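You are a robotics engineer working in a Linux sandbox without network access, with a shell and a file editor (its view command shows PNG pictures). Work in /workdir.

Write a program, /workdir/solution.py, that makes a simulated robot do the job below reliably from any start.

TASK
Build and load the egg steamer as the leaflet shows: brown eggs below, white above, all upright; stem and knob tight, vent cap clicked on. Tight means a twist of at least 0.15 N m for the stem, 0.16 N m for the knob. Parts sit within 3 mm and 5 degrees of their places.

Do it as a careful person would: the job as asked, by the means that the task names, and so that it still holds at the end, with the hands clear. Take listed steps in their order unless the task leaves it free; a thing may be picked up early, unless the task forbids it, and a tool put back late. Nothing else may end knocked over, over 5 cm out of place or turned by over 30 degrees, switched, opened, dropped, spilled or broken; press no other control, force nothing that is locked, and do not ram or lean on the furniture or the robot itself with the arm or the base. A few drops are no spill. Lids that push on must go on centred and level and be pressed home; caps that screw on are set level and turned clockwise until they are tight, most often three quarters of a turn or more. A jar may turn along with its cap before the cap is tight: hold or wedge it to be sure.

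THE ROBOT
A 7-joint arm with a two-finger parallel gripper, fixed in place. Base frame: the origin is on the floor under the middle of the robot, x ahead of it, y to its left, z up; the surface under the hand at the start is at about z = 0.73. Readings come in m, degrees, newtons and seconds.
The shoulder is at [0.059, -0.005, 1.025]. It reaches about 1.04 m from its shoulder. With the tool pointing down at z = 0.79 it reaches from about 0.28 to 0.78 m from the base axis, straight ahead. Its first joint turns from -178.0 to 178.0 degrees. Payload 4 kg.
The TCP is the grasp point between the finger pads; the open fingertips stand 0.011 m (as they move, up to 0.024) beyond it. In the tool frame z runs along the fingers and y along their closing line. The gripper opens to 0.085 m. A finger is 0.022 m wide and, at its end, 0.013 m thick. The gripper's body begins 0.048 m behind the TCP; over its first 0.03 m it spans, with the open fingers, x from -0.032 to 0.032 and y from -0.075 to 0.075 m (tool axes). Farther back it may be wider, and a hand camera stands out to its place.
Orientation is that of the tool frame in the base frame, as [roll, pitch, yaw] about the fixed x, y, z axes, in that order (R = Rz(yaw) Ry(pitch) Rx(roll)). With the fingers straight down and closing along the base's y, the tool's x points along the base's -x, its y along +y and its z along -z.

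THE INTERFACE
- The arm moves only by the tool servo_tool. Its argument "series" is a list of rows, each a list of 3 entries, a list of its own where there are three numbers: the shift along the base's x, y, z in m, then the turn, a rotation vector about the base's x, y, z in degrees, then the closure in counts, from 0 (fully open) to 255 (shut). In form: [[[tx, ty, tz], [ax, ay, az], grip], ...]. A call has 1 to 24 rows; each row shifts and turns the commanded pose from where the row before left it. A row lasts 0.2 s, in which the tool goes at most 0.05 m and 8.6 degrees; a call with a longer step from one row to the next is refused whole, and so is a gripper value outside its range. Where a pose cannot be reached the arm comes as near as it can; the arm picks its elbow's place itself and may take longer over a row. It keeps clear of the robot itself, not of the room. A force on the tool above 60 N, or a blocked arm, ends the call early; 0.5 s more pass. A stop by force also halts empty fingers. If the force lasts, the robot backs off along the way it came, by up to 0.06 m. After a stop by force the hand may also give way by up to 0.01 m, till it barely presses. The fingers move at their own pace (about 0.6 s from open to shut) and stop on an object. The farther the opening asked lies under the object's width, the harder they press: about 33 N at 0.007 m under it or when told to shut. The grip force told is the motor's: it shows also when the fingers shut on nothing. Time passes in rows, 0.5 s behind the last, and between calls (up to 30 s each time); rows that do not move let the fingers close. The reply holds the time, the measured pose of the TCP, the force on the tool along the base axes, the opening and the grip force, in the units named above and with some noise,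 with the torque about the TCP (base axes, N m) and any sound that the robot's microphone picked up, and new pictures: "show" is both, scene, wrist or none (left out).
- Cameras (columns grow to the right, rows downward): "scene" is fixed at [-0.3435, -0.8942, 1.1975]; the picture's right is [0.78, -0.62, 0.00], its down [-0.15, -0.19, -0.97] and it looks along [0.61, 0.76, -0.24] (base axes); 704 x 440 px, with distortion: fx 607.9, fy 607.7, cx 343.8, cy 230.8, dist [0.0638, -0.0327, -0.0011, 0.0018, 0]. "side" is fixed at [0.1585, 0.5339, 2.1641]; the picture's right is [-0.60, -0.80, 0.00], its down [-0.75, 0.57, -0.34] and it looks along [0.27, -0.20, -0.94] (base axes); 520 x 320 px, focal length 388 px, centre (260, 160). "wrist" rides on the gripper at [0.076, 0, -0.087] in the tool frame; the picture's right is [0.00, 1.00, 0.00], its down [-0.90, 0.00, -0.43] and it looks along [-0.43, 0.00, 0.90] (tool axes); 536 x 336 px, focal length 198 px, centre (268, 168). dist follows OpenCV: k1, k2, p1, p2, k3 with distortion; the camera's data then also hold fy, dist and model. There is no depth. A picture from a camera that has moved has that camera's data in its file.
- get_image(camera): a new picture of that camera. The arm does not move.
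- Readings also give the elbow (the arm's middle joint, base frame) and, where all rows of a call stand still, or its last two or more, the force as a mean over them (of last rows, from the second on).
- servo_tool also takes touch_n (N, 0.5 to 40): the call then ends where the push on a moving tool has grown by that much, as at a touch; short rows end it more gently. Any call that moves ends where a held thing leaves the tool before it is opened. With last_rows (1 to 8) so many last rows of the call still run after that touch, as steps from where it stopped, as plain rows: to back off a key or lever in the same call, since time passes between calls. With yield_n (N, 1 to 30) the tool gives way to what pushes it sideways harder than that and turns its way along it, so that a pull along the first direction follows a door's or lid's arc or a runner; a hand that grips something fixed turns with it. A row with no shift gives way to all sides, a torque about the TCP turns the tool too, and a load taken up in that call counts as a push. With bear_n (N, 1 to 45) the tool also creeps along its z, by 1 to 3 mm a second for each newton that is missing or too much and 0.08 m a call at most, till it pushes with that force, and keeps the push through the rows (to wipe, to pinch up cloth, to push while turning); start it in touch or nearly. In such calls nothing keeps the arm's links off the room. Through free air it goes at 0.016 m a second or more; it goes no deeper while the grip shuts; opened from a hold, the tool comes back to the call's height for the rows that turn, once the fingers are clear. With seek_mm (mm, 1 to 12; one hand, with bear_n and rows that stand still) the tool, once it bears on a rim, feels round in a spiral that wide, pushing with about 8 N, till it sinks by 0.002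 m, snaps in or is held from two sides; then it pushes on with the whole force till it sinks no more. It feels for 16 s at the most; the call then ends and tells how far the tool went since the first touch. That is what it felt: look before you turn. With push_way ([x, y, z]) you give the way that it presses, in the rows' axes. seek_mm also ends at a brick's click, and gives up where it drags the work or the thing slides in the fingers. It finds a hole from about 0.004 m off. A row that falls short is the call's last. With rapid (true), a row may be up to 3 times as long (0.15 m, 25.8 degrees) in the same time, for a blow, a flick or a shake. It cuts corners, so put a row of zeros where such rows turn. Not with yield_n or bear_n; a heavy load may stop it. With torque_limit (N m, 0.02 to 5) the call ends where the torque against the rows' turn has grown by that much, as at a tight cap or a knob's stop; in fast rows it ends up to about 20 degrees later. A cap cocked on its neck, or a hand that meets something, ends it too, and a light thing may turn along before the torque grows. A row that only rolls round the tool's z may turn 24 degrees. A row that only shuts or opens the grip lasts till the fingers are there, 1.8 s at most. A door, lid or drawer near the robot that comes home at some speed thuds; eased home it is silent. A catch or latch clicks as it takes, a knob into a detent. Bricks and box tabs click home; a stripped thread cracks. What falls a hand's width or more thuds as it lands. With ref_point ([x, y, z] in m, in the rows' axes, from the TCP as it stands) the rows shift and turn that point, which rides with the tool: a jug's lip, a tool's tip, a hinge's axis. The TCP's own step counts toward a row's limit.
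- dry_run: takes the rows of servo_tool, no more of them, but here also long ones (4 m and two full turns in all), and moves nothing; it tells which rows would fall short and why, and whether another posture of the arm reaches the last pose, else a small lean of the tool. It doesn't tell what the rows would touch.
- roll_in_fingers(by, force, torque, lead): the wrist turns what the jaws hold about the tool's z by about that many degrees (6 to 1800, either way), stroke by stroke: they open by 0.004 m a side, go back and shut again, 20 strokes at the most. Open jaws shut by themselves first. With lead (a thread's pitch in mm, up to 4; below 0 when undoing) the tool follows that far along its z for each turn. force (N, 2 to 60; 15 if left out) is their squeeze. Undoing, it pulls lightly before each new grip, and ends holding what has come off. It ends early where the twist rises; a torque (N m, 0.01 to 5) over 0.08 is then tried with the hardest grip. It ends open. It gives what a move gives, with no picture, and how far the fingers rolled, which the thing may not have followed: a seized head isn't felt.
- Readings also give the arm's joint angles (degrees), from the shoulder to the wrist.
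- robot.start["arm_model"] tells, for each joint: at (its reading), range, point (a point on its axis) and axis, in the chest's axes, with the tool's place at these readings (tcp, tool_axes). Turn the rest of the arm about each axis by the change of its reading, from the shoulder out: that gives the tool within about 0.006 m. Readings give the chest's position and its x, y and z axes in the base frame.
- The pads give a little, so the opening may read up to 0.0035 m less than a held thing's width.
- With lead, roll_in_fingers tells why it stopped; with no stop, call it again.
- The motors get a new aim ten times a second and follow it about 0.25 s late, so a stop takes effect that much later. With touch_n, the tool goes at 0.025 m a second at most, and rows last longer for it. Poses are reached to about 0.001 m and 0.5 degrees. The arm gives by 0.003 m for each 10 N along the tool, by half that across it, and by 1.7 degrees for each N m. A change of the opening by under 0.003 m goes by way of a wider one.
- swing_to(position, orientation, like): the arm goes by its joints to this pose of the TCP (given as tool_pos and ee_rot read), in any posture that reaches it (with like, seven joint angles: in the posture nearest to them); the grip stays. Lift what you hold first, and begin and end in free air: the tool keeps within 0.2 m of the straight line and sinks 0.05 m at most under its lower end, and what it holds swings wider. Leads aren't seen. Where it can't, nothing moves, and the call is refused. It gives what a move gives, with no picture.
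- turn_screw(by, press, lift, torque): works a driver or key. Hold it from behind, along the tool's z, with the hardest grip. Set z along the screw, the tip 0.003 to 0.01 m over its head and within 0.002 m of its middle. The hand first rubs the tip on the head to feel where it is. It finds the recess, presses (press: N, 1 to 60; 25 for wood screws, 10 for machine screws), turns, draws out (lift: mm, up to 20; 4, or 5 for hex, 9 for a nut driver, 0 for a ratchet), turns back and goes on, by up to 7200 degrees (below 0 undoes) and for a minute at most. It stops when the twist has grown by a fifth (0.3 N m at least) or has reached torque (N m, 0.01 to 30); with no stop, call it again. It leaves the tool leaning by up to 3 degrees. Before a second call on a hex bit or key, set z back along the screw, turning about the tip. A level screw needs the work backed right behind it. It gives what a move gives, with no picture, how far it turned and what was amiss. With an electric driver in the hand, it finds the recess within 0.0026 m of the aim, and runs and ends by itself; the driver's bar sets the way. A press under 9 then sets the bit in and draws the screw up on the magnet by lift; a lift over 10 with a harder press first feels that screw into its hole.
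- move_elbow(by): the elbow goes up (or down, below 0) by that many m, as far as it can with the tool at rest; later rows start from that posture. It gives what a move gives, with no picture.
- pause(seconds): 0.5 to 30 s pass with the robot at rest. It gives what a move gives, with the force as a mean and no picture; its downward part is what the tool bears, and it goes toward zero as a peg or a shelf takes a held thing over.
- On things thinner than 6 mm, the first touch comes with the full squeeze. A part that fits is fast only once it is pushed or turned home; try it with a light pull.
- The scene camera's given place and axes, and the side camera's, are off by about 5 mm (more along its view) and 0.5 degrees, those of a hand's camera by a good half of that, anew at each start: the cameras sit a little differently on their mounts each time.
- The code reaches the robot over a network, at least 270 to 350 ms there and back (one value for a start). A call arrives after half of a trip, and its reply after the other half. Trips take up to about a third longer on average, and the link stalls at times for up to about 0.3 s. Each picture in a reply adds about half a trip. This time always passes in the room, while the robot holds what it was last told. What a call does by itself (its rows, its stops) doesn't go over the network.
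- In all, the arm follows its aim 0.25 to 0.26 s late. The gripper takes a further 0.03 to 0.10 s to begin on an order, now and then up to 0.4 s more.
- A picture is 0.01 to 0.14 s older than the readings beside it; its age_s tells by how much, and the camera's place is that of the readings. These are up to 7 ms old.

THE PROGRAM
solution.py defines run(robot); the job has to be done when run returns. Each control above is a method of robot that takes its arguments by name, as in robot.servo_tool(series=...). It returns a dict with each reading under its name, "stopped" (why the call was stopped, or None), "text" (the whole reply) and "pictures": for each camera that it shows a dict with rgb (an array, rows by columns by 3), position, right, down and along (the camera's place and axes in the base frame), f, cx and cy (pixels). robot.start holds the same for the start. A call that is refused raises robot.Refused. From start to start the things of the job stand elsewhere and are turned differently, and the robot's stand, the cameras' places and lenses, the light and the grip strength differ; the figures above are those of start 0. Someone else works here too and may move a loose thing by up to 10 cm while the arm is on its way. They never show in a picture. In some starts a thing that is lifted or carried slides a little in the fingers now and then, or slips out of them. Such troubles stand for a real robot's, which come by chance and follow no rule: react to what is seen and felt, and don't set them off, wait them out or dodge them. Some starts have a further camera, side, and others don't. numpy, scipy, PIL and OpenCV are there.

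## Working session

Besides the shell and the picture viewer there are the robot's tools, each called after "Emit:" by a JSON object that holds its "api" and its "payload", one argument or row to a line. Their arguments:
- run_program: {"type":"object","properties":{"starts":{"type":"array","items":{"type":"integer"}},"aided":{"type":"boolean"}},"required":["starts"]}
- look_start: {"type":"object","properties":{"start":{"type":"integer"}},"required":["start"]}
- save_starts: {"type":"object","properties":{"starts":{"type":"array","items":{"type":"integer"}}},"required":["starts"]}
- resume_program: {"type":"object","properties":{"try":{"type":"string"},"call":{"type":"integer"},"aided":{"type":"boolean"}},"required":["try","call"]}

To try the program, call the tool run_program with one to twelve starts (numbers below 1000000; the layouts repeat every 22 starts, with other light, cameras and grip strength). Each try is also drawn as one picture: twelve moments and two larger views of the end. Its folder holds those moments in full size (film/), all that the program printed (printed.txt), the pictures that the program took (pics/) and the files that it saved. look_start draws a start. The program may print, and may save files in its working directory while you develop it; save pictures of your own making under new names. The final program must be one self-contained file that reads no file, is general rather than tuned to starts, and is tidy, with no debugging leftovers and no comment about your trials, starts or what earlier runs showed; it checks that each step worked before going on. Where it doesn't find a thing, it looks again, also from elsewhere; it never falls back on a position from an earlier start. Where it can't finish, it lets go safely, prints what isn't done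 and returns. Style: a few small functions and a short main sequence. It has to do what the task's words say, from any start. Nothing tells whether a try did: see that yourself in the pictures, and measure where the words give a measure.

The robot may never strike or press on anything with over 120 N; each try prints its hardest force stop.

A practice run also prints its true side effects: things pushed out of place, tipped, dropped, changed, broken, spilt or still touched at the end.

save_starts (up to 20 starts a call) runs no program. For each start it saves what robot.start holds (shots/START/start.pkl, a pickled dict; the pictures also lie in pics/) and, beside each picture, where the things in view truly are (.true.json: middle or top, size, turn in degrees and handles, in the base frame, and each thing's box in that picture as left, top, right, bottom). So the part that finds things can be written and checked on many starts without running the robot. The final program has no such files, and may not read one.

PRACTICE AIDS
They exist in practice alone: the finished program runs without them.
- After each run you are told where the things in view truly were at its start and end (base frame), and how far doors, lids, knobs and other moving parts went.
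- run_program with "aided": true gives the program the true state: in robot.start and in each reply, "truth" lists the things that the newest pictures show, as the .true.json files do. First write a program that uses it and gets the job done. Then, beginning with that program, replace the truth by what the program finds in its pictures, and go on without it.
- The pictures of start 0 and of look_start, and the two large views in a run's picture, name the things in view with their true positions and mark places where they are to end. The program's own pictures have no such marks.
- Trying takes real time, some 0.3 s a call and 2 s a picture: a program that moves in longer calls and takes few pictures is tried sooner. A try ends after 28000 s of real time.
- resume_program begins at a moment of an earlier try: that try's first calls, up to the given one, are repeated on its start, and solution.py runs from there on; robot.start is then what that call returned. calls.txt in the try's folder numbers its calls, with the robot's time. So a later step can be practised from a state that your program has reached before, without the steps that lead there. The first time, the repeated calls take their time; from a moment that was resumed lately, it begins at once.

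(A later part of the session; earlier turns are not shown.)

```bash
cd /workdir && cat src/arm.py src/shapes.py src/vision.py
```

```text
"""Builds and loads the egg steamer, guided by the hand camera and by touch.

The steps of the leaflet are listed in STEPS, at the end. Lengths are in m, angles in degrees, forces in N.
"""
from contextlib import suppress
from copy import copy
from dataclasses import dataclass
from functools import lru_cache

import cv2
import numpy as np
from scipy.spatial.transform import Rotation

UP = np.array([0.0, 0.0, 1.0])
SHOULDER = np.array([0.06, 0.0, 1.025])
UPPER_ARM, FOREARM, HAND = 0.42, 0.314, 0.3095
CAMERA = np.array([0.076, 0.0, -0.087])   # in the tool's frame


class Trouble(Exception):
    """A step did not work."""


class Defeat(Exception):
    """A step has failed too often."""


def wrap(angle, period=360):
    return (angle + period / 2) % period - period / 2


def unit(v):
    return v / np.maximum(np.linalg.norm(v, axis=-1, keepdims=True), 1e-12)


def level(angle):
    """The level unit vector with this bearing."""
    a = np.radians(angle)
    return np.stack([np.cos(a), np.sin(a), np.zeros_like(a)], -1)


def bearing(v):
    return np.degrees(np.arctan2(v[..., 1], v[..., 0]))


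def azimuth(p):
    """The bearing of a place from the shoulder."""
    return bearing(p - SHOULDER)


def between(a, b):
    """The angle between two directions."""
    return np.degrees(np.arctan2(np.linalg.norm(np.cross(a, b), axis=-1), (a * b).sum(-1)))


def spin(vector):
    """The matrix of a rotation vector."""
    return Rotation.from_rotvec(vector, degrees=True).as_matrix()


def turn_of(axes):
    """The rotation vector of a matrix."""
    return Rotation.from_matrix(axes).as_rotvec(degrees=True)


def turn_onto(a, b):
    """The shortest rotation vector that takes one direction onto another."""
    return unit(np.cross(a, b)) * between(a, b)


def hand_axes(heading, tilt=0.0, toward=None):
    """Fingers down with the camera toward `heading`, then tilted to point toward `toward`."""
    toward = heading if toward is None else toward
    return spin(tilt * level(toward - 90.0)) @ spin(heading * UP) @ np.diag([1.0, -1.0, -1.0])


# ---------------------------------------------------------------- the arm

def joints(pos, axes):
    """The wrist's distance and the joint angles of the plain elbow-up posture."""
    wrist = pos - HAND * axes[:, 2] - SHOULDER
    far = np.linalg.norm(wrist)
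    span = np.clip(far, 0.15, UPPER_ARM + FOREARM - 1e-6)
    rise = np.degrees(np.arccos((UPPER_ARM**2 + span**2 - FOREARM**2) / (2 * UPPER_ARM * span)))
    shoulder = between(wrist, UP) - rise
    elbow = np.degrees(np.arccos((span**2 - UPPER_ARM**2 - FOREARM**2) / (2 * UPPER_ARM * FOREARM)))
    hinge = level(bearing(wrist) + 90.0)
    forearm = spin((shoulder + elbow) * hinge) @ UP
    bend = unit(np.cross(forearm, axes[:, 2]))
    roll = np.degrees(np.arctan2(np.cross(hinge, bend) @ forearm, hinge @ bend))
    twist = np.degrees(np.arctan2(bend @ axes[:, 0], -bend @ axes[:, 1]))
    return far, np.array([bearing(wrist), shoulder, 0.0, elbow, roll, between(forearm, axes[:, 2]), twist])


def strain(pos, axes):
    """0 for an easy pose, 1 or more for one at the limits of the arm."""
    far, q = joints(pos, axes)
    over = [(far - 0.68) / 0.045, (0.33 - far) / 0.07, (40 - q[5]) / 25, (q[5] - 95) / 18,
            (abs(q[4]) - 40) / 50, (abs(q[6]) - 110) / 55]
    return float((np.maximum(over, 0) ** 2).sum())


def route(start, end):
    """Poses that ease from one pose to another round the robot, never through the wrist's stop."""
    ends = []
    for pos, axes in (start, end):
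        own = spin(-azimuth(pos) * UP) @ axes
        lean = turn_onto(-UP, own[:, 2])
        ends.append([np.hypot(*(pos - SHOULDER)[:2]), azimuth(pos), pos[2], bearing(spin(-lean) @ own[:, 0]), *lean])
    a, b = np.array(ends)
    length = np.linalg.norm((b - a)[:3] * [1, np.radians(max(a[0], b[0])), 1])
    turn = abs(b[1] - a[1] + b[3] - a[3]) + np.linalg.norm((b - a)[4:]) + abs(b[1] - a[1]) * 0.6
    count = int(max(length / 0.03, turn / 5.3)) + 1
    share = np.linspace(0, 1, count + 1)[1:, None]
    return [(c[0] * level(c[1]) + [*SHOULDER[:2], c[2]], spin(c[1] * UP) @ spin(c[4:]) @ hand_axes(c[3]))
            for c in a + (b - a) * share**2 * (3 - 2 * share)]


class Arm:
    """Checked moves of the tool, and its latest readings."""

    def __init__(self, robot):
        self.robot, self.grip, self.heard = robot, 0, ""
        self.read(robot.start)

    def read(self, reply):
        self.reply, self.width = reply, reply["width"]
        self.pos = np.array(reply["tool_pos"])
        self.axes = Rotation.from_euler("xyz", reply["ee_rot"], degrees=True).as_matrix()
        self.heard += "".join(line for line in reply["text"].splitlines() if line.startswith("heard"))
        return reply["stopped"]

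    def follow(self, poses, **options):
        """Runs through the poses; returns why the arm stopped early, if it did."""
        steps = [[(p - q).tolist(), turn_of(a @ b.T).tolist(), self.grip]
                 for (p, a), (q, b) in zip(poses, [(self.pos, self.axes)] + poses)]
        for first in range(0, len(steps), 24):
            stopped = self.read(self.robot.servo_tool(series=steps[first:first + 24], **options))
            if stopped:
                return stopped

    def move(self, poses):
        if self.follow(poses):
            raise Trouble(f"the arm was stopped ({self.reply['stopped']})")

    def stay(self, rows, **options):
        self.follow([(self.pos, self.axes)] * rows, **options)

    def go(self, pos, axes=None, within=0.006):
        axes = self.axes if axes is None else axes
        for _ in range(3):
            self.move(route((self.pos, self.axes), (pos, axes)))
            if np.linalg.norm(self.pos - pos) < within and np.linalg.norm(turn_of(self.axes @ axes.T)) < 2:
                return
        raise Trouble("the arm did not reach a pose")

    def swing(self, pos, axes):
        self.read(self.robot.swing_to(position=pos.tolist(), like=joints(pos, axes)[1].tolist(),
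                                      orientation=Rotation.from_matrix(axes).as_euler("xyz", degrees=True).tolist()))

    def fingers(self, width):
        self.grip = int(np.clip((0.0853 - width) / 0.000334, 0, 255))
        self.stay(1)

    def settle(self, target, point=np.zeros(3)):
        """Brings a point that rides with the tool closely onto the target."""
        for gain, within in zip((1.0, 0.8) + (0.6,) * 6, np.linspace(0.0004, 0.0008, 8)):
            miss = target - self.pos - self.axes @ point
            if np.linalg.norm(miss * [1, 1, 0.4]) < within:
                return
            self.move(route((self.pos, self.axes), (self.pos + gain * miss, self.axes)))

    def feel(self, pos, touch, step=0.004):
        """Goes straight toward `pos`; tells whether a touch ended that."""
        count = int(np.linalg.norm(pos - self.pos) / step) + 1
        return bool(self.follow([(p, self.axes) for p in np.linspace(self.pos, pos, count + 1)[1:]], touch_n=touch))

    def force(self):
        """The mean upward force on the tool at rest."""
        self.stay(8)
        return self.reply["mean force"][2]


# ---------------------------------------------------------------- the parts and the hand

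def lathe(*profile, at=(0, 0, 0)):
    """Points on a round body, from the (radius, height) pairs of its profile."""
    ring = level(np.arange(0, 360, 7.5))
    return np.vstack([radius * ring + height * UP + at for radius, height in profile])


def box(xs, ys, zs):
    return np.array([[x, y, z] for x in xs for y in ys for z in zs])


@dataclass(eq=False)
class Kind:
    """A kind of part. Heights are over its foot; an egg's are over its widest ring."""
    name: str
    colour: str
    count: int
    patch: tuple        # radius and height of the patch of that colour
    bodies: list        # the convex pieces whose outline is seen
    bulk: list          # what the hand must keep clear of: radius, bottom, top, rounding
    grip: tuple = ()    # width, height of the grasp, lowest height of the fingertips
    holes: list = ()
    extras: list = ()   # pieces that hide things but whose outline is not sought
    period: int = 0     # the turn after which it looks the same, if it isn't round
    mark: float = 0.002  # the height of a dark spot on its axis: a bore or a stud
    seen: float = 0.5   # the least share of its outline that must fit for it to count as seen


HOLES = [0.054 * level(angle) + 0.003 * UP for angle in (45.0, 135.0, 225.0, 315.0)]
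EGG = lathe(*[(np.cos(a) * (0.0214 - 0.0018 * np.sin(a)), 0.0023 + 0.028 * np.sin(a))
              for a in np.radians(np.linspace(-90, 90, 25))])
HANDLES = [box((side * 0.098, side * 0.1215), (-0.0244, 0.0244), (0.021, 0.026)) for side in (1, -1)]
PAN = Kind("pan", "steel", 1, (0.1, 0.03), [lathe((0.08, 0), (0.0999, 0.0342))] + HANDLES,
           [(0.012, 0, 0.054, 0)], period=180, seen=0.33)
RACK = Kind("rack", "yellow", 2, (0.084, 0.003), [lathe((0.084, 0.003))], [(0.013, 0, 0.022, 0)],
            (0.026, 0.015, 0.005), [lathe((0.0184, 0), at=hole) for hole in HOLES], period=90)
STEM = Kind("stem", "black", 1, (0.011, 0.022), [lathe((0.0105, 0.001), (0.0105, 0.045))],
            [(0.011, 0, 0.045, 0), (0.004, 0, 0.078, 0)], (0.022, 0.031, 0.008),
            extras=[lathe((0.003, 0.045), (0.003, 0.078))], mark=0.06)
KNOB = Kind("knob", "red", 1, (0.014, 0.011), [lathe((0.0137, 0.001), (0.0137, 0.0195))],
            [(0.014, 0, 0.021, 0)], (0.028, 0.013, 0.004))
CAP = Kind("vent cap", "green", 1, (0.015, 0.008), [lathe((0.0151, 0.001), (0.0151, 0.0135))],
           [(0.015, 0, 0.015, 0)], (0.03, 0.01, 0.003))
DOME = Kind("dome", "black", 1, (0.015, 0.142), [lathe((0.0156, 0.13), (0.0156, 0.152))],
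            [(0.093, -0.1, 0.13, 0.04), (0.016, 0, 0.16, 0)], (0.0314, 0.144, 0.132),
            extras=[lathe((0.093, 0), (0.093, 0.09), (0.06, 0.125), (0.0156, 0.152))])
BROWN, WHITE = EGGS = [Kind(f"{colour} egg", colour, 4, (0.0215, 0.002), [EGG], [(0.022, -0.026, 0.031, 0.021)],
                            (0.0426, 0, -0.0105)) for colour in ("brown", "white")]
LARGE, SMALL = (RACK, PAN, DOME), (STEM, KNOB, CAP, BROWN, WHITE)


@dataclass(eq=False)
class Thing:
    kind: Kind
    pos: np.ndarray
    axes: np.ndarray

    def place(self, points):
        return self.pos + points @ self.axes.T

    def centre(self):
        return self.place(self.kind.bodies[0].mean(0))

    def tilt(self):
        return between(self.axes[:, 2], UP)

    def gap(self, points):
        """How far the points are from this thing."""
        own = (points - self.pos) @ self.axes
        out, height = np.hypot(own[..., 0], own[..., 1]), own[..., 2]
        gaps = [np.hypot(np.maximum(out - radius + rounding, 0),
                         np.maximum(abs(height - (top + bottom) / 2) - (top - bottom) / 2 + rounding, 0)) - rounding
                for radius, bottom, top, rounding in self.kind.bulk]
        if self.kind is PAN:
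            gaps.append(np.hypot(np.maximum(abs(out - 0.097) - 0.003, 0), np.maximum(height - 0.035, 0)))
            gaps.append(np.linalg.norm(np.maximum(abs(abs(own) - [0.11, 0, 0]) - [0.012, 0.025, 0.028], 0), axis=-1))
        return np.min(gaps, 0)


def moved(things, shift, turn):
    """Copies of the things, turned as one body about the first one's origin and shifted."""
    pivot = things[0].pos
    return [Thing(thing.kind, pivot + shift + turn @ (thing.pos - pivot), turn @ thing.axes) for thing in things]


def believed(thing, axis, error):
    """The measured thing, turned toward the axis it should have where it is off by less than the camera's `error`."""
    turn = turn_onto(thing.axes[:, 2], axis)
    back = spin(turn * max(1 - (np.linalg.norm(turn) / error) ** 2, 0))
    return Thing(thing.kind, thing.centre() + back @ (thing.pos - thing.centre()), back @ thing.axes)


def fingertip(width):
    """How far the fingertips stand beyond the TCP at this opening."""
    return np.sqrt(0.057**2 - (width / 2 - 0.0052) ** 2) - 0.0325


def finger_pieces(width):
    """The fingers and the palm as convex pieces in the tool's frame."""
    tip, half = fingertip(width), width / 2
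    pieces = [box((-0.032, 0.032), (-0.045, 0.045), (-0.057, -0.078))]
    for side in (1, -1):
        pad = box((-0.011, 0.011), (side * half, side * (half + 0.013)), (tip, tip - 0.038))
        knuckle = box((-0.014, 0.014), (side * half, side * (half + 0.03)), (tip - 0.047,))
        root = box((-0.02, 0.02), (side * 0.01, side * (0.06 + width / 5.5)), (-0.06,))
        pieces += [pad, np.vstack([pad[1::2], knuckle, root])]
    return pieces


@lru_cache(None)
def hand_points(width):
    """Points all over the gripper, its camera and the wrist, in the tool's frame."""
    pieces = finger_pieces(width) + [box((0.03, 0.095), (-0.045, 0.045), (-0.078, -0.115)),
                                     box((-0.04, 0.04), (-0.04, 0.04), (-0.09, -0.2))]
    points = np.vstack([(a + (b - a) * part) for piece in pieces for a in piece for b in piece for part in (0.25, 0.5)])
    return points[np.unique((points / 0.008).round(), axis=0, return_index=True)[1]]


def footprint(width):
    """Points over and closely round the fingertips, in the tool's frame."""
    out = width / 2 + np.linspace(0, 0.017, 5)
    return box(np.linspace(-0.015, 0.015, 7), np.append(out, -out), (fingertip(width),))


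def grasp_point(thing, axes):
    """Where the TCP goes so that the pads hold the thing and their tips stay over what it stands on."""
    width, height, floor = thing.kind.grip
    if thing.tilt() > 45 and thing.kind not in EGGS:
        floor = height - width / 2 + 0.002
    slant = np.radians(min(max(between(axes[:, 2], -UP), between(axes[:, 2], -thing.axes[:, 2])), 40))
    depth = min(0.015, (height - floor - 0.011 * np.sin(slant)) / np.cos(slant))
    return thing.place(height * UP) - axes[:, 2] * (fingertip(width) - depth)


# ---------------------------------------------------------------- seeing

class Camera:
    """What is learnt about the hand camera and the table during the job."""

    def __init__(self):
        self.shift, self.turn = np.zeros(3), np.zeros(3)
        self.table, self.table_colour = 0.73, np.ones(3, np.float32)


class View:
    """One picture of the hand camera."""

    def __init__(self, picture, camera, hidden=()):
        self.camera, self.rgb = camera, picture["rgb"].astype(np.float32)
        self.pos = np.array(picture["position"])
        self.axes = Rotation.from_matrix(np.array([picture[k] for k in ("right", "down", "along")]).T).as_matrix()
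        self.focal, self.centre = picture["f"], np.array([picture["cx"], picture["cy"]]) - 0.5
        self.clear = self.cover(hidden)
        self.sort_colours()

    def project(self, points):
        own = ((points - self.pos) @ self.axes - self.camera.shift) @ spin(self.camera.turn)
        return self.centre + self.focal * own[..., :2] / np.maximum(own[..., 2:], 0.005)

    def cover(self, pieces):
        """1 where the picture is clear of these convex pieces, else 0."""
        clear = np.ones(self.rgb.shape[:2], np.uint8)
        for points in pieces:
            cv2.fillConvexPoly(clear, cv2.convexHull(self.project(points).round().astype(np.int32)), 0)
        return cv2.erode(clear, np.ones((7, 7), np.uint8)).astype(np.float32)

    def past(self, things):
        """This view without what the things hide."""
        view = copy(self)
        view.clear = self.clear * self.cover([thing.place(piece) for thing in things
                                              for piece in [thing.kind.bodies[0], *thing.kind.extras]])
        return view

    def in_front(self, thing, things):
        """Those of the things that may hide a part of this one: the higher ones, and nearer ones as high."""
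        def before(there, here):
            nearer = np.linalg.norm(there - self.pos) < np.linalg.norm(here - self.pos)
            return np.linalg.norm(there - here) < 0.2 and there[2] - here[2] > (-0.008 if nearer else 0.008)

        return [other for other in things if other.kind is not PAN and before(other.centre(), thing.centre())]

    def shows(self, thing):
        """Whether enough of the thing is in the picture and clear of the hand."""
        return sample(self.clear, self.project(thing.place(thing.kind.bodies[0]))).mean() > 0.4

    def sort_colours(self):
        """Makes a mask for each colour, judged against the table's."""
        red, green, blue = cv2.split((cv2.GaussianBlur(self.rgb, (0, 0), 0.7) + 4) / (self.camera.table_colour + 4))
        warm, cold = np.log(red / green), np.log(blue / green)
        table = (abs(warm + 0.01) < 0.06) & (abs(cold + 0.02) < 0.08) & (green > 0.36)
        light = green / (np.median(green[table]) if table.sum() > 3000 else 1.0)
        grey = (np.hypot(warm - 0.11, cold - 0.07) < 0.11) & (warm + 0.5 * cold > 0.075) | (self.rgb.min(2) > 225)
        flat = table | (cold < -0.65)   # the table and the racks
        colours = dict(
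            flat=flat,
            low=flat | (cold > 0.25) & (warm < -0.15) & (warm > -0.6),   # those and the egg holder
            steel=grey,
            white=grey * np.where(light > 0.9, 1.0, 0.5),
            black=(light < 0.33) & (cold < 0.3) | grey & (light < 0.6),
            yellow=(cold < -0.35) & (warm > 0.1) & (warm < 0.3 - 0.15 * cold),
            brown=(cold < -0.06) & (cold > -0.75) & (warm > 0.3 - 0.15 * cold) & (warm < 0.6),
            red=(warm > 0.35) & (cold > -0.05) | (warm > 0.6),
            green=(warm < -0.15) & (cold < -0.1))
        self.colours = {name: mask.astype(np.float16) for name, mask in colours.items()}


def sample(image, pixels):
    """The image's values at an array of pixel places; 0 outside it."""
    grid = pixels.astype(np.float32).reshape(len(pixels), -1, 2)
    values = cv2.remap(image.astype(np.float32, copy=False), grid, None, cv2.INTER_LINEAR)
    return values.reshape(pixels.shape[:-1] + image.shape[2:])


def share(views, colour, points):
    """For each point: the share of the views in which it has this colour, and how many views show it."""
    seen = hits = 0.0
    for view in views:
        pixels = view.project(points)
        clear = sample(view.clear, pixels)
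        seen, hits = seen + clear, hits + clear * sample(view.colours[colour], pixels)
    return hits / np.maximum(seen, 1e-3), seen


def blocked(views, colour, points):
    """The share of the points that are in view but never seen against this colour."""
    part, seen = share(views, colour, points)
    return np.mean((seen > 0.9) & (part * seen < 0.9))


def outline(view, thing):
    """Points of the thing's own frame along its outline in this view, with the outward normals in the picture."""
    points, normals = [], []
    for piece, sign in [(p, 1) for p in thing.kind.bodies] + [(p, -1) for p in thing.kind.holes]:
        pixels = view.project(thing.place(piece))
        hull = cv2.convexHull(pixels.astype(np.float32), returnPoints=False)[:, 0]
        hull = np.append(hull, hull[0])
        sides = np.diff(pixels[hull], axis=0)
        ends = np.append(0, np.cumsum(np.linalg.norm(sides, axis=1)))
        marks = np.linspace(0, ends[-1], int(np.clip(ends[-1] / 2, 16, 150)), endpoint=False)
        points.append(np.stack([np.interp(marks, ends, piece[hull, k]) for k in range(3)], 1))
        normals.append(sign * unit(sides[np.searchsorted(ends, marks, "right") - 1, ::-1] * [1, -1]))
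    return np.vstack(points), np.vstack(normals)


def find_edges(view, thing, reach):
    """Looks across the thing's outline for the edge of its colour, up to `reach` pixels either way."""
    points, normals = outline(view, thing)
    pixels = view.project(thing.place(points))
    steps = np.arange(-reach - 2.5, reach + 2.6, 0.5)
    lines = pixels[:, None] + normals[:, None] * steps[:, None]
    shown = (sample(view.clear, lines)[:, 3:-3].min(1) > 0.99) & (thing.place(points)[:, 2] > thing.pos[2] - 0.012)
    rgb = sample(view.rgb, lines)
    own = sample(view.colours[thing.kind.colour], lines)
    if thing.kind is PAN:
        own = np.maximum(own, sample(view.colours["black"], lines))
    jump = np.linalg.norm(rgb[:, 6:-2] - rgb[:, 2:-6], axis=2)
    inside, outside = np.maximum(own[:, :-8], own[:, 2:-6]), own[:, 8:]
    peaks = (jump[:, 1:-1] > jump[:, :-2]) & (jump[:, 1:-1] >= jump[:, 2:])
    score = peaks * (np.sqrt(jump) * (0.2 + inside) * (1.05 - outside))[:, 1:-1]
    rows, best = np.arange(len(score)), score.argmax(1)
    a, b, c = (jump[rows, best + k] for k in range(3))
    offset = steps[best + 5] + 0.25 * (a - c) / np.minimum(a - 2 * b + c, -1e-6)
    found = shown & (score[rows, best] > 1.5) & (b > 9)
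    return points[found], normals[found], (pixels + normals * offset[:, None])[found], shown.sum()


def fit(things, views, loose, around=(), reaches=(5, 3, 2, 1.5), camera=None, frame=np.eye(3)):
    """Moves the things, as one body, onto their edges in the views.

    Returns the share of their visible outline that then lies on an edge, and the moved things.
    `loose` tells how far they may be off: along the frame's x, y, z in m and about them in degrees.
    The things `around` may hide them. With `camera`, the camera's mount is fitted too.
    """
    spread = np.append(loose, [0.003] * 3 + [0.4] * 3 if camera else [])
    state, mount = np.zeros(len(spread)), camera and (camera.shift, camera.turn)
    sights = [(view.past(view.in_front(thing, [*things, *around])), index)
              for view in views for index, thing in enumerate(things)]

    def changed(state):
        change = state * spread
        if camera:
            camera.shift, camera.turn = mount[0] + change[6:9], mount[1] + change[9:]
        return moved(things, frame @ change[:3], spin(frame @ change[3:6]))

    def misses(state):
        now = changed(state)
        return np.concatenate([((view.project(now[index].place(points)) - pixels) * normals).sum(1)
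                               for (view, index), (points, normals, pixels, _) in zip(sights, edges)])

    for reach in reaches:
        edges = [find_edges(view, changed(state)[index], reach) for view, index in sights]
        slopes = np.stack([misses(state + step) - misses(state - step) for step in 0.01 * np.eye(len(state))], 1) / 0.02
        for _ in range(4):
            miss = misses(state)
            weighted = slopes.T / (1 + (miss / (0.25 * reach)) ** 2) / 0.8**2
            state = state - np.linalg.solve(weighted @ slopes + np.eye(len(state)), weighted @ miss + state)
    return np.exp(-(misses(state) / 0.7) ** 2).sum() / max(sum(edge[3] for edge in edges), 20), changed(state)


def blobs(kind, views, middle, extent):
    """Places within `extent` of `middle`, and as high, where the views agree on the patch of such a thing."""
    cell, (radius, height) = 0.004, kind.patch
    steps = np.arange(-extent, extent, cell)
    grid = np.stack(np.meshgrid(middle[0] + steps, middle[1] + steps, middle[2]), -1)[:, :, 0]
    part, seen = share(views, kind.colour, grid + height * UP)
    part, seen = part.astype(np.float32), (seen > 0.9).astype(np.float32)
    size = int((radius + 0.024) / cell)
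    apart = np.hypot(*np.mgrid[-size:size + 1, -size:size + 1]) * cell

    def mean(area):
        area = area.astype(np.float32)
        return cv2.filter2D(part * seen, -1, area) / np.maximum(cv2.filter2D(seen, -1, area), 0.5 * area.sum())

    score = mean(apart < max(0.7 * radius, radius - 0.005)) - mean(abs(apart - radius - 0.016) < 0.006)
    peaks = (score > 0.25) & (score >= cv2.dilate(score, (apart < radius + 0.01).astype(np.uint8)))
    return grid[peaks][np.argsort(-score[peaks])][:40 if kind.colour == "black" else kind.count + 6]


def looseness(kind, shift=0.01, turn=10):
    """How far a thing that rests on something may be off: along x, y, z and about them."""
    return [shift, shift, 0.004, turn, turn, turn] if kind in EGGS else [shift, shift, 0.001, 0, 0, turn]


def lying(kind, spot, heading):
    """A thing that has fallen over where it stood."""
    axes, body = spin(90 * level(heading)), kind.bodies[0]
    height = kind.grip[0] / 2 + min(body[:, 2].min(), 0)
    return Thing(kind, spot + height * UP - axes @ body.mean(0), axes)


def examine(model, views, spot, around):
    """How well the things of the model explain the views when the first one is at `spot`, and those things."""
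    kind, period = model[0].kind, max(thing.kind.period for thing in model)
    guesses = [moved(model, spot - model[0].pos, spin(turn * UP)) for turn in np.arange(0.0, period or 1, 15)]
    views = [view for view in views if view.shows(guesses[0][0])]
    views = sorted(views, key=lambda view: np.linalg.norm(view.pos - spot))[:5]
    if len(views) < 2 or np.hypot(*spot[:2]) > 1.05:
        return 0.0, None
    fits = [fit(guess, views, looseness(kind), around) for guess in guesses]
    if kind in SMALL and len(model) == 1 and (fits[0][0] < 0.75 or fits[0][1][0].tilt() > 12):
        fits += [fit([lying(kind, spot, heading)], views, looseness(kind, turn=20), around)
                 for heading in np.arange(0.0, 360.0, 60.0)]
    return max(fits, key=lambda result: result[0])


def search(model, views, known, extent, least):
    """Copies of the model that the views show within `extent` of it besides the known things, the surest first."""
    spots, found = blobs(model[0].kind, views, model[0].pos, extent), []
    results = [examine(model, views, spot, known) for spot in spots]
    for quality, things in sorted(results, key=lambda result: -result[0]):
        if quality > least and all(other.gap(things[0].centre()) > 0.002 for other in known + [f[0] for f in found]):
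            found.append(things)
    return found
```

```bash
cd /workdir && cat t43.py t44.py t42.py edit.py; cat src/debug.py; ls; ls runs | tail
```

```text
# yaw of the upper rack and the pan over time, from the pictures of an unaided try
from dev import *
import json,re
run,px,py,pyaw,ryaw=sys.argv[1],*map(float,sys.argv[2:6])
F=sorted(glob.glob(f'runs/{run}/pics/*_wrist.png'));T=[float(l.split()[1]) for l in open(f'runs/{run}/calls.txt') if 'get_image' in l]
F=F[-len(T):];cam=Camera()
def V(i):
    p=json.load(open(F[i][:-3]+'json'));p['rgb']=cv2.imread(F[i])[:,:,::-1]
    R=np.array([p[k] for k in('right','down','along')]).T@np.array([[0,1,0],[-.9035,0,-.4286],[-.4286,0,.9035]]);pos=np.array(p['position'])-R@CAMERA
    return View(p,cam,[pos+b@R.T for w in(.03,.06) for b in finger_pieces(w)])
W=[V(i) for i in range(11)];c=fake_cell(cam);rack=min(c.find(RACK,W[:6],[],.25)[:2],key=lambda t:np.hypot(*t.pos[:2]))
q,(rack,)=fit([rack],W,[.01,.01,.01,0,0,5],(),(8,5,3,2,1.5,1.5),cam)
cam.table,cam.table_colour=rack.pos[2],np.median(np.vstack([sample(v.rgb,v.project(rack.place(lathe((.1,0))))) for v in W[-5:]]),0)
up=Thing(RACK,np.array([px,py,.817]),spin((pyaw+ryaw)/2*UP));out=[]
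for i,t in enumerate(T):
    if t<float(sys.argv[6]) or t>float(sys.argv[7]): continue
    v=V(i)
    if not v.shows(up): continue
    q,(r,)=fit([up],[v],[.003,.003,.001,0,0,5],reaches=(8,5,3,2,1.5))
    if q>.35: out.append('%d:%.1f'%(t,wrap(bearing(r.axes[:,0])-pyaw,90)))
print(run,' '.join(out))
exec(open('t43.py').read().split('up=Thing')[0])
def pan_at(t0,t1,upper):
    vs=[V(i) for i,t in enumerate(T) if t0<=t<=t1];res=[]
    pan=Thing(PAN,np.array([px,py,cam.table]),spin(pyaw*UP));up=Thing(RACK,np.array([px,py,.817 if upper else .75]),spin((ryaw if upper else pyaw)*UP))
    q2,(r,)=fit([up],vs,[.003,.003,.001,0,0,5],reaches=(8,5,3,2,1.5))
    for d in(0,4,8):
        q,(p,)=fit([Thing(PAN,pan.pos,spin((pyaw+d)*UP))],vs,[.002,.002,0,0,0,3],[r]);res.append('%.1f(q%.2f)'%(bearing(p.axes[:,0]),q))
    print(t0,t1,len(vs),'pan',p.pos[:2].round(4),*res,'rack %.1f q%.2f'%(wrap(bearing(r.axes[:,0])+90,90)-90,q2))
print(' '.join('%d'%t for t in T if 1380<t<1900))
for a in sys.argv[6:]: pan_at(*map(float,a.split(',')))
# true yaw of the upper rack against the pan, by step
import pickle,glob,sys,re,numpy as np
wrap=lambda a:(a+45)%90-45
for d in sorted(sum([glob.glob(f'runs/{a}_*/') for a in sys.argv[1:]],[])):
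    fs=sorted(glob.glob(d+'log?.pkl'))
    if not fs: continue
    st=[(float(l[:7]),int(l.split()[3])) for l in open(d+'trace.txt') if '=== step' in l]
    out=[];last=None;ls=None
    for f in fs:
        for r in pickle.load(open(f,'rb')):
            T=r['truth'] or [];pan=[t for t in T if t['name']=='steamer pan'];rk=[t for t in T if t['name']=='egg rack' and .82<t['centre'][2]<.835 and pan and np.hypot(*np.subtract(t['centre'],pan[0]['centre'])[:2])<.01]
            if not rk: continue
            s=[k for t,k in st if t<r['t']][-1];e=(int(wrap(rk[0]['yaw']-pan[0]['yaw'])),int(wrap(pan[0]['yaw'])))
            if s!=ls or e!=last: out.append((' %d:'%s if s!=ls else ',')+'%d'%e[0]+('(p%d)'%e[1] if not last or e[1]!=last[1] else ''))
            ls,last=s,e
    print(d[5:-1].replace('_start',' '),''.join(out))
def sub(f,*pairs):
    s=open(f).read()
    for a,b in pairs:
        assert s.count(a)==1,(f,a,s.count(a))
        s=s.replace(a,b)
    open(f,'w').write(s)
def cut(f,a,b,new):
    s=open(f).read();i=s.index(a);j=s.index(b,i) if b else len(s)
    open(f,'w').write(s[:i]+new+s[j:])


# ======== development only
import pickle, traceback, time, functools, sys
np.set_printoptions(precision=4, suppress=True, linewidth=220)
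_LOG, _OUT, _CELL, _TAG = [], [], [], ['']
def _p(*a):
    c = _CELL[0]; _OUT.append('%6.1f ' % c.arm.reply['t'] + ' '.join(str(x) for x in a))
def _true(thing):
    names = {'rack': 'egg rack', 'pan': 'steamer pan', 'dome': 'steamer dome', 'brown egg': 'large egg', 'white egg': 'large egg'}
    T = [t for t in (_LOG[-1]['truth'] or []) if t['name'] == names.get(thing.kind.name, thing.kind.name)] if _LOG else []
    if not T: return ''
    t = min(T, key=lambda t: np.linalg.norm(np.array(t['centre']) - thing.pos))
    return 'TRUE %s yaw %s tilt %s' % (t['centre'], t['yaw'], t['tilt'])
def _d(t): return '%s %s tilt %.1f@%.0f yaw %.1f' % (t.kind.name, t.pos.round(4), t.tilt(), bearing(t.axes[:, 2]), bearing(t.axes[:, 0]))
def _state(c):
    T = c.things; ix = lambda t: T.index(t) if t in T else None
    return dict(things=[(t.kind.name, t.pos.copy(), t.axes.copy()) for t in T], built=[ix(t) for t in c.built], held=c.held and ix(c.held),
                in_hand=c.held and (c.held.kind.name, c.in_hand.pos.copy(), c.in_hand.axes.copy()), camera=dict(vars(c.camera)), source=c.source, grip=c.arm.grip)
_STATES = {}
class _Robot:
    def __init__(s, r): s.r, s.start, s.Refused, s.n = r, r.start, r.Refused, 0
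    def __getattr__(s, name):
        def call(**kw):
            out = getattr(s.r, name)(**kw); s.n += 1; c = _CELL[0]
            if name == 'get_image':
                p = out['pictures']['wrist']
                _LOG.append(dict(tag=_TAG[0], t=c.arm.reply['t'], pictures={'wrist': {**p, 'rgb': cv2.imencode('.png', p['rgb'])[1]}}, truth=out.get('truth'), pose={k: v for k, v in c.arm.reply.items() if k not in ('pictures', 'truth')}, **_state(c)))
                _p('   pic', len(_LOG) - 1, _TAG[0])
            else:
                ex = [l for l in out['text'].split('\n') if l and l.split(':')[0] not in ('t', 'tool_pos', 'ee_rot', 'contact_force', 'moment', 'width', 'finger_force', 'joint angles', 'elbow', 'chest position', 'chest axes', "joints allow a turn about the tool's z of")]
                ex = [l.replace('the force on the tool changed by as much as was asked', 'TOUCH').split('; the commanded')[0] for l in ex]
                _p('     #%d' % s.n, name.replace('servo_tool', 'st'), len(kw.get('series', [])), {k: v for k, v in kw.items() if k not in ('series', 'position', 'orientation', 'like')} or '', out['tool_pos'], 'F', out['contact_force'], 'Mz', out['moment'][2], 'w', out['width'], out['finger_force'], 'q', np.round(out['joint angles']).astype(int).tolist(), ex or '')
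            return out
        return call
def _wrap(owner, name, after=None):
    f = getattr(owner, name) if isinstance(owner, type) else owner[name]
    @functools.wraps(f)
    def g(*a, **k):
        old = _TAG[0]
        if after is None: _TAG[0] = name; _p('>', name, *[x.kind.name if isinstance(x, Thing) else x.name for x in a if isinstance(x, (Thing, Kind))])
        try: r = f(*a, **k)
        finally: _TAG[0] = old
        if after: after(r, *a, **k)
        return r
    setattr(owner, name, g) if isinstance(owner, type) else owner.__setitem__(name, g)
for _n in ('hunt', 'locate', 'reach', 'recover', 'put_back'): _wrap(Cell, _n)
for _n in ('seat_egg', 'inspect', 'centre'): _wrap(globals(), _n)
def _fit(r, things, views, *a, **k):
    who = sys._getframe(2).f_code.co_name
    if who == 'measure': who = sys._getframe(3).f_code.co_name
    if who == 'update' and sys._getframe(4).f_code.co_name == 'locate' and sys._getframe(4).f_locals['thing'] is not things[0]:
        if r[0] > 0.5: return
        who = 'neighbour'
    if who not in ('examine', '<listcomp>') and (who != 'check_hold' or r[0] > 0.6): _p('  fit', who, '%dv %dt' % (len(views), len(things)), 'q %.2f' % r[0], _d(r[1][0]), _true(r[1][0]))
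_wrap(globals(), 'fit', _fit)
_wrap(globals(), 'search', lambda r, m, v, k, e, l: e < 0.5 and _p('  search', m[0].kind.name, [_d(x[0]) for x in r]))
_wrap(Cell, 'carried', lambda r, c: sys._getframe(2).f_code.co_name in ('check_hold', 'release') and _p('  held', sys._getframe(2).f_code.co_name, _d(r)))
_wrap(Cell, 'plan_grasp', lambda r, c, t, v: _p('  grasp heading %.0f tilt %.0f' % (wrap(bearing(r[:, 0]) - azimuth(t.pos)), between(r[:, 2], -UP))))
_wrap(Cell, 'plan_place', lambda r, c, s, *a: _p('  place heading %.0f tilt %.0f' % (wrap(bearing(r[1][:, 0]) - azimuth(s[r[0]])), between(r[1][:, 2], -UP)), r[2], 'seat', s[r[0]]))
_init = Cell.__init__
RESUME = None
def _cell(s, robot):
    _CELL[:] = [s]; _init(s, robot)
    if RESUME:
        K = {k.name: k for k in LARGE + SMALL}; R = RESUME; A = np.array
        s.things = [Thing(K[n], A(p), A(a)) for n, p, a in R['things']]; s.built = [s.things[i] for i in R['built']]
        vars(s.camera).update({k: A(v, np.float32) if k == 'table_colour' else A(v) for k, v in R['camera'].items()}); s.arm.grip = R['grip']
        del STEPS[:R['step']]
Cell.__init__ = _cell
_attempt = attempt
def attempt(cell, step, *a):
    name = [i for i, s in enumerate(_ALL) if s[1].__name__ == step.__name__ and s[2:] == a and i not in _STATES and i >= (RESUME['step'] if RESUME else 0)]
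    if name:
        _TAG[0] = step.__name__; _p('=== step', name[0], _ALL[name[0]][0], 'after call', cell.arm.robot.n); _STATES[name[0]] = dict(_state(cell), call=cell.arm.robot.n + (RESUME['call'] if RESUME else 0), step=name[0])
    return _attempt(cell, step, *a)
_ALL = list(STEPS)
_print = print
def print(*a): _p('!!', *a); _print('%.0f' % _CELL[0].arm.reply['t'], *[str(x)[:90] for x in a])
_run = run
def run(robot):
    t0 = time.time()
    try: _run(_Robot(robot))
    except Exception: _p(traceback.format_exc()); _print(traceback.format_exc()[-700:])
    open('trace.txt', 'w').write('\n'.join(_OUT)); [pickle.dump(_LOG[i:i + 80], open('log%d.pkl' % (i // 80), 'wb')) for i in range(0, len(_LOG), 80)]; pickle.dump(_STATES, open('states.pkl', 'wb')); _print('wall %.0f' % (time.time() - t0))
build.sh
cal0.py
dev.py
edit.py
kin.py
last.py
lib0.py
lib1.py
m18.npy
meas1.py
mont.py
pics
qs.py
resume.py
runs
shots
solution.py
src
src_v2
src_v3
src_v4
src_v5
src_v6
src_v7
src_v8
start0
sumr.py
t1.py
t10.py
t11.py
t12.py
t13.py
t14.py
t15.py
t16.py
t17.py
t18.py
t19.py
t2.py
t20.py
t21.py
t22.py
t23.py
t24.py
t25.py
t26.py
t27.py
t28.py
t29.py
t3.py
t30.py
t31.py
t32.py
t33.py
t34.py
t35.py
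t36.py
t37.py
t38.py
t39.py
t4.py
t40.py
t41.py
t42.py
t43.py
t44.py
t5.py
t6.py
t7.py
t8.py
t9.py
truth.py
v
vis0.py
035_start117
035_start118
035_start119
035_start120
035_start121
035_start122
035_start123
035_start125
035_start126
035_start127
```

```bash
cd /workdir && sed -i "s|F=sorted(glob.glob(f'runs/{run}/pics/\*_wrist.png'))|F=sorted(glob.glob(f'runs/{run}/pics/*_wrist.png'),key=lambda f:int(f.split('/')[-1].split('_')[0]))|" t43.py && ls runs/035_start116 runs/035_start116/pics | head -30; cat runs/035_start116/printed.txt | head -60; history | tail -5
```

```text
runs/035_start116:
calls.txt
film
film.png
pics
printed.txt
solution.py

runs/035_start116/pics:
000_scene.json
000_scene.png
000_side.json
000_side.png
000_wrist.json
000_wrist.png
004_wrist.json
004_wrist.png
006_wrist.json
006_wrist.png
009_wrist.json
009_wrist.png
011_wrist.json
011_wrist.png
014_wrist.json
014_wrist.png
016_wrist.json
016_wrist.png
021_wrist.json
021_wrist.png
025_wrist.json
Setback: the rack is not where it was
Setback: the arm was stopped (stopped in row 3: the held thing left the tool; the commanded pose is now the measured one)
```

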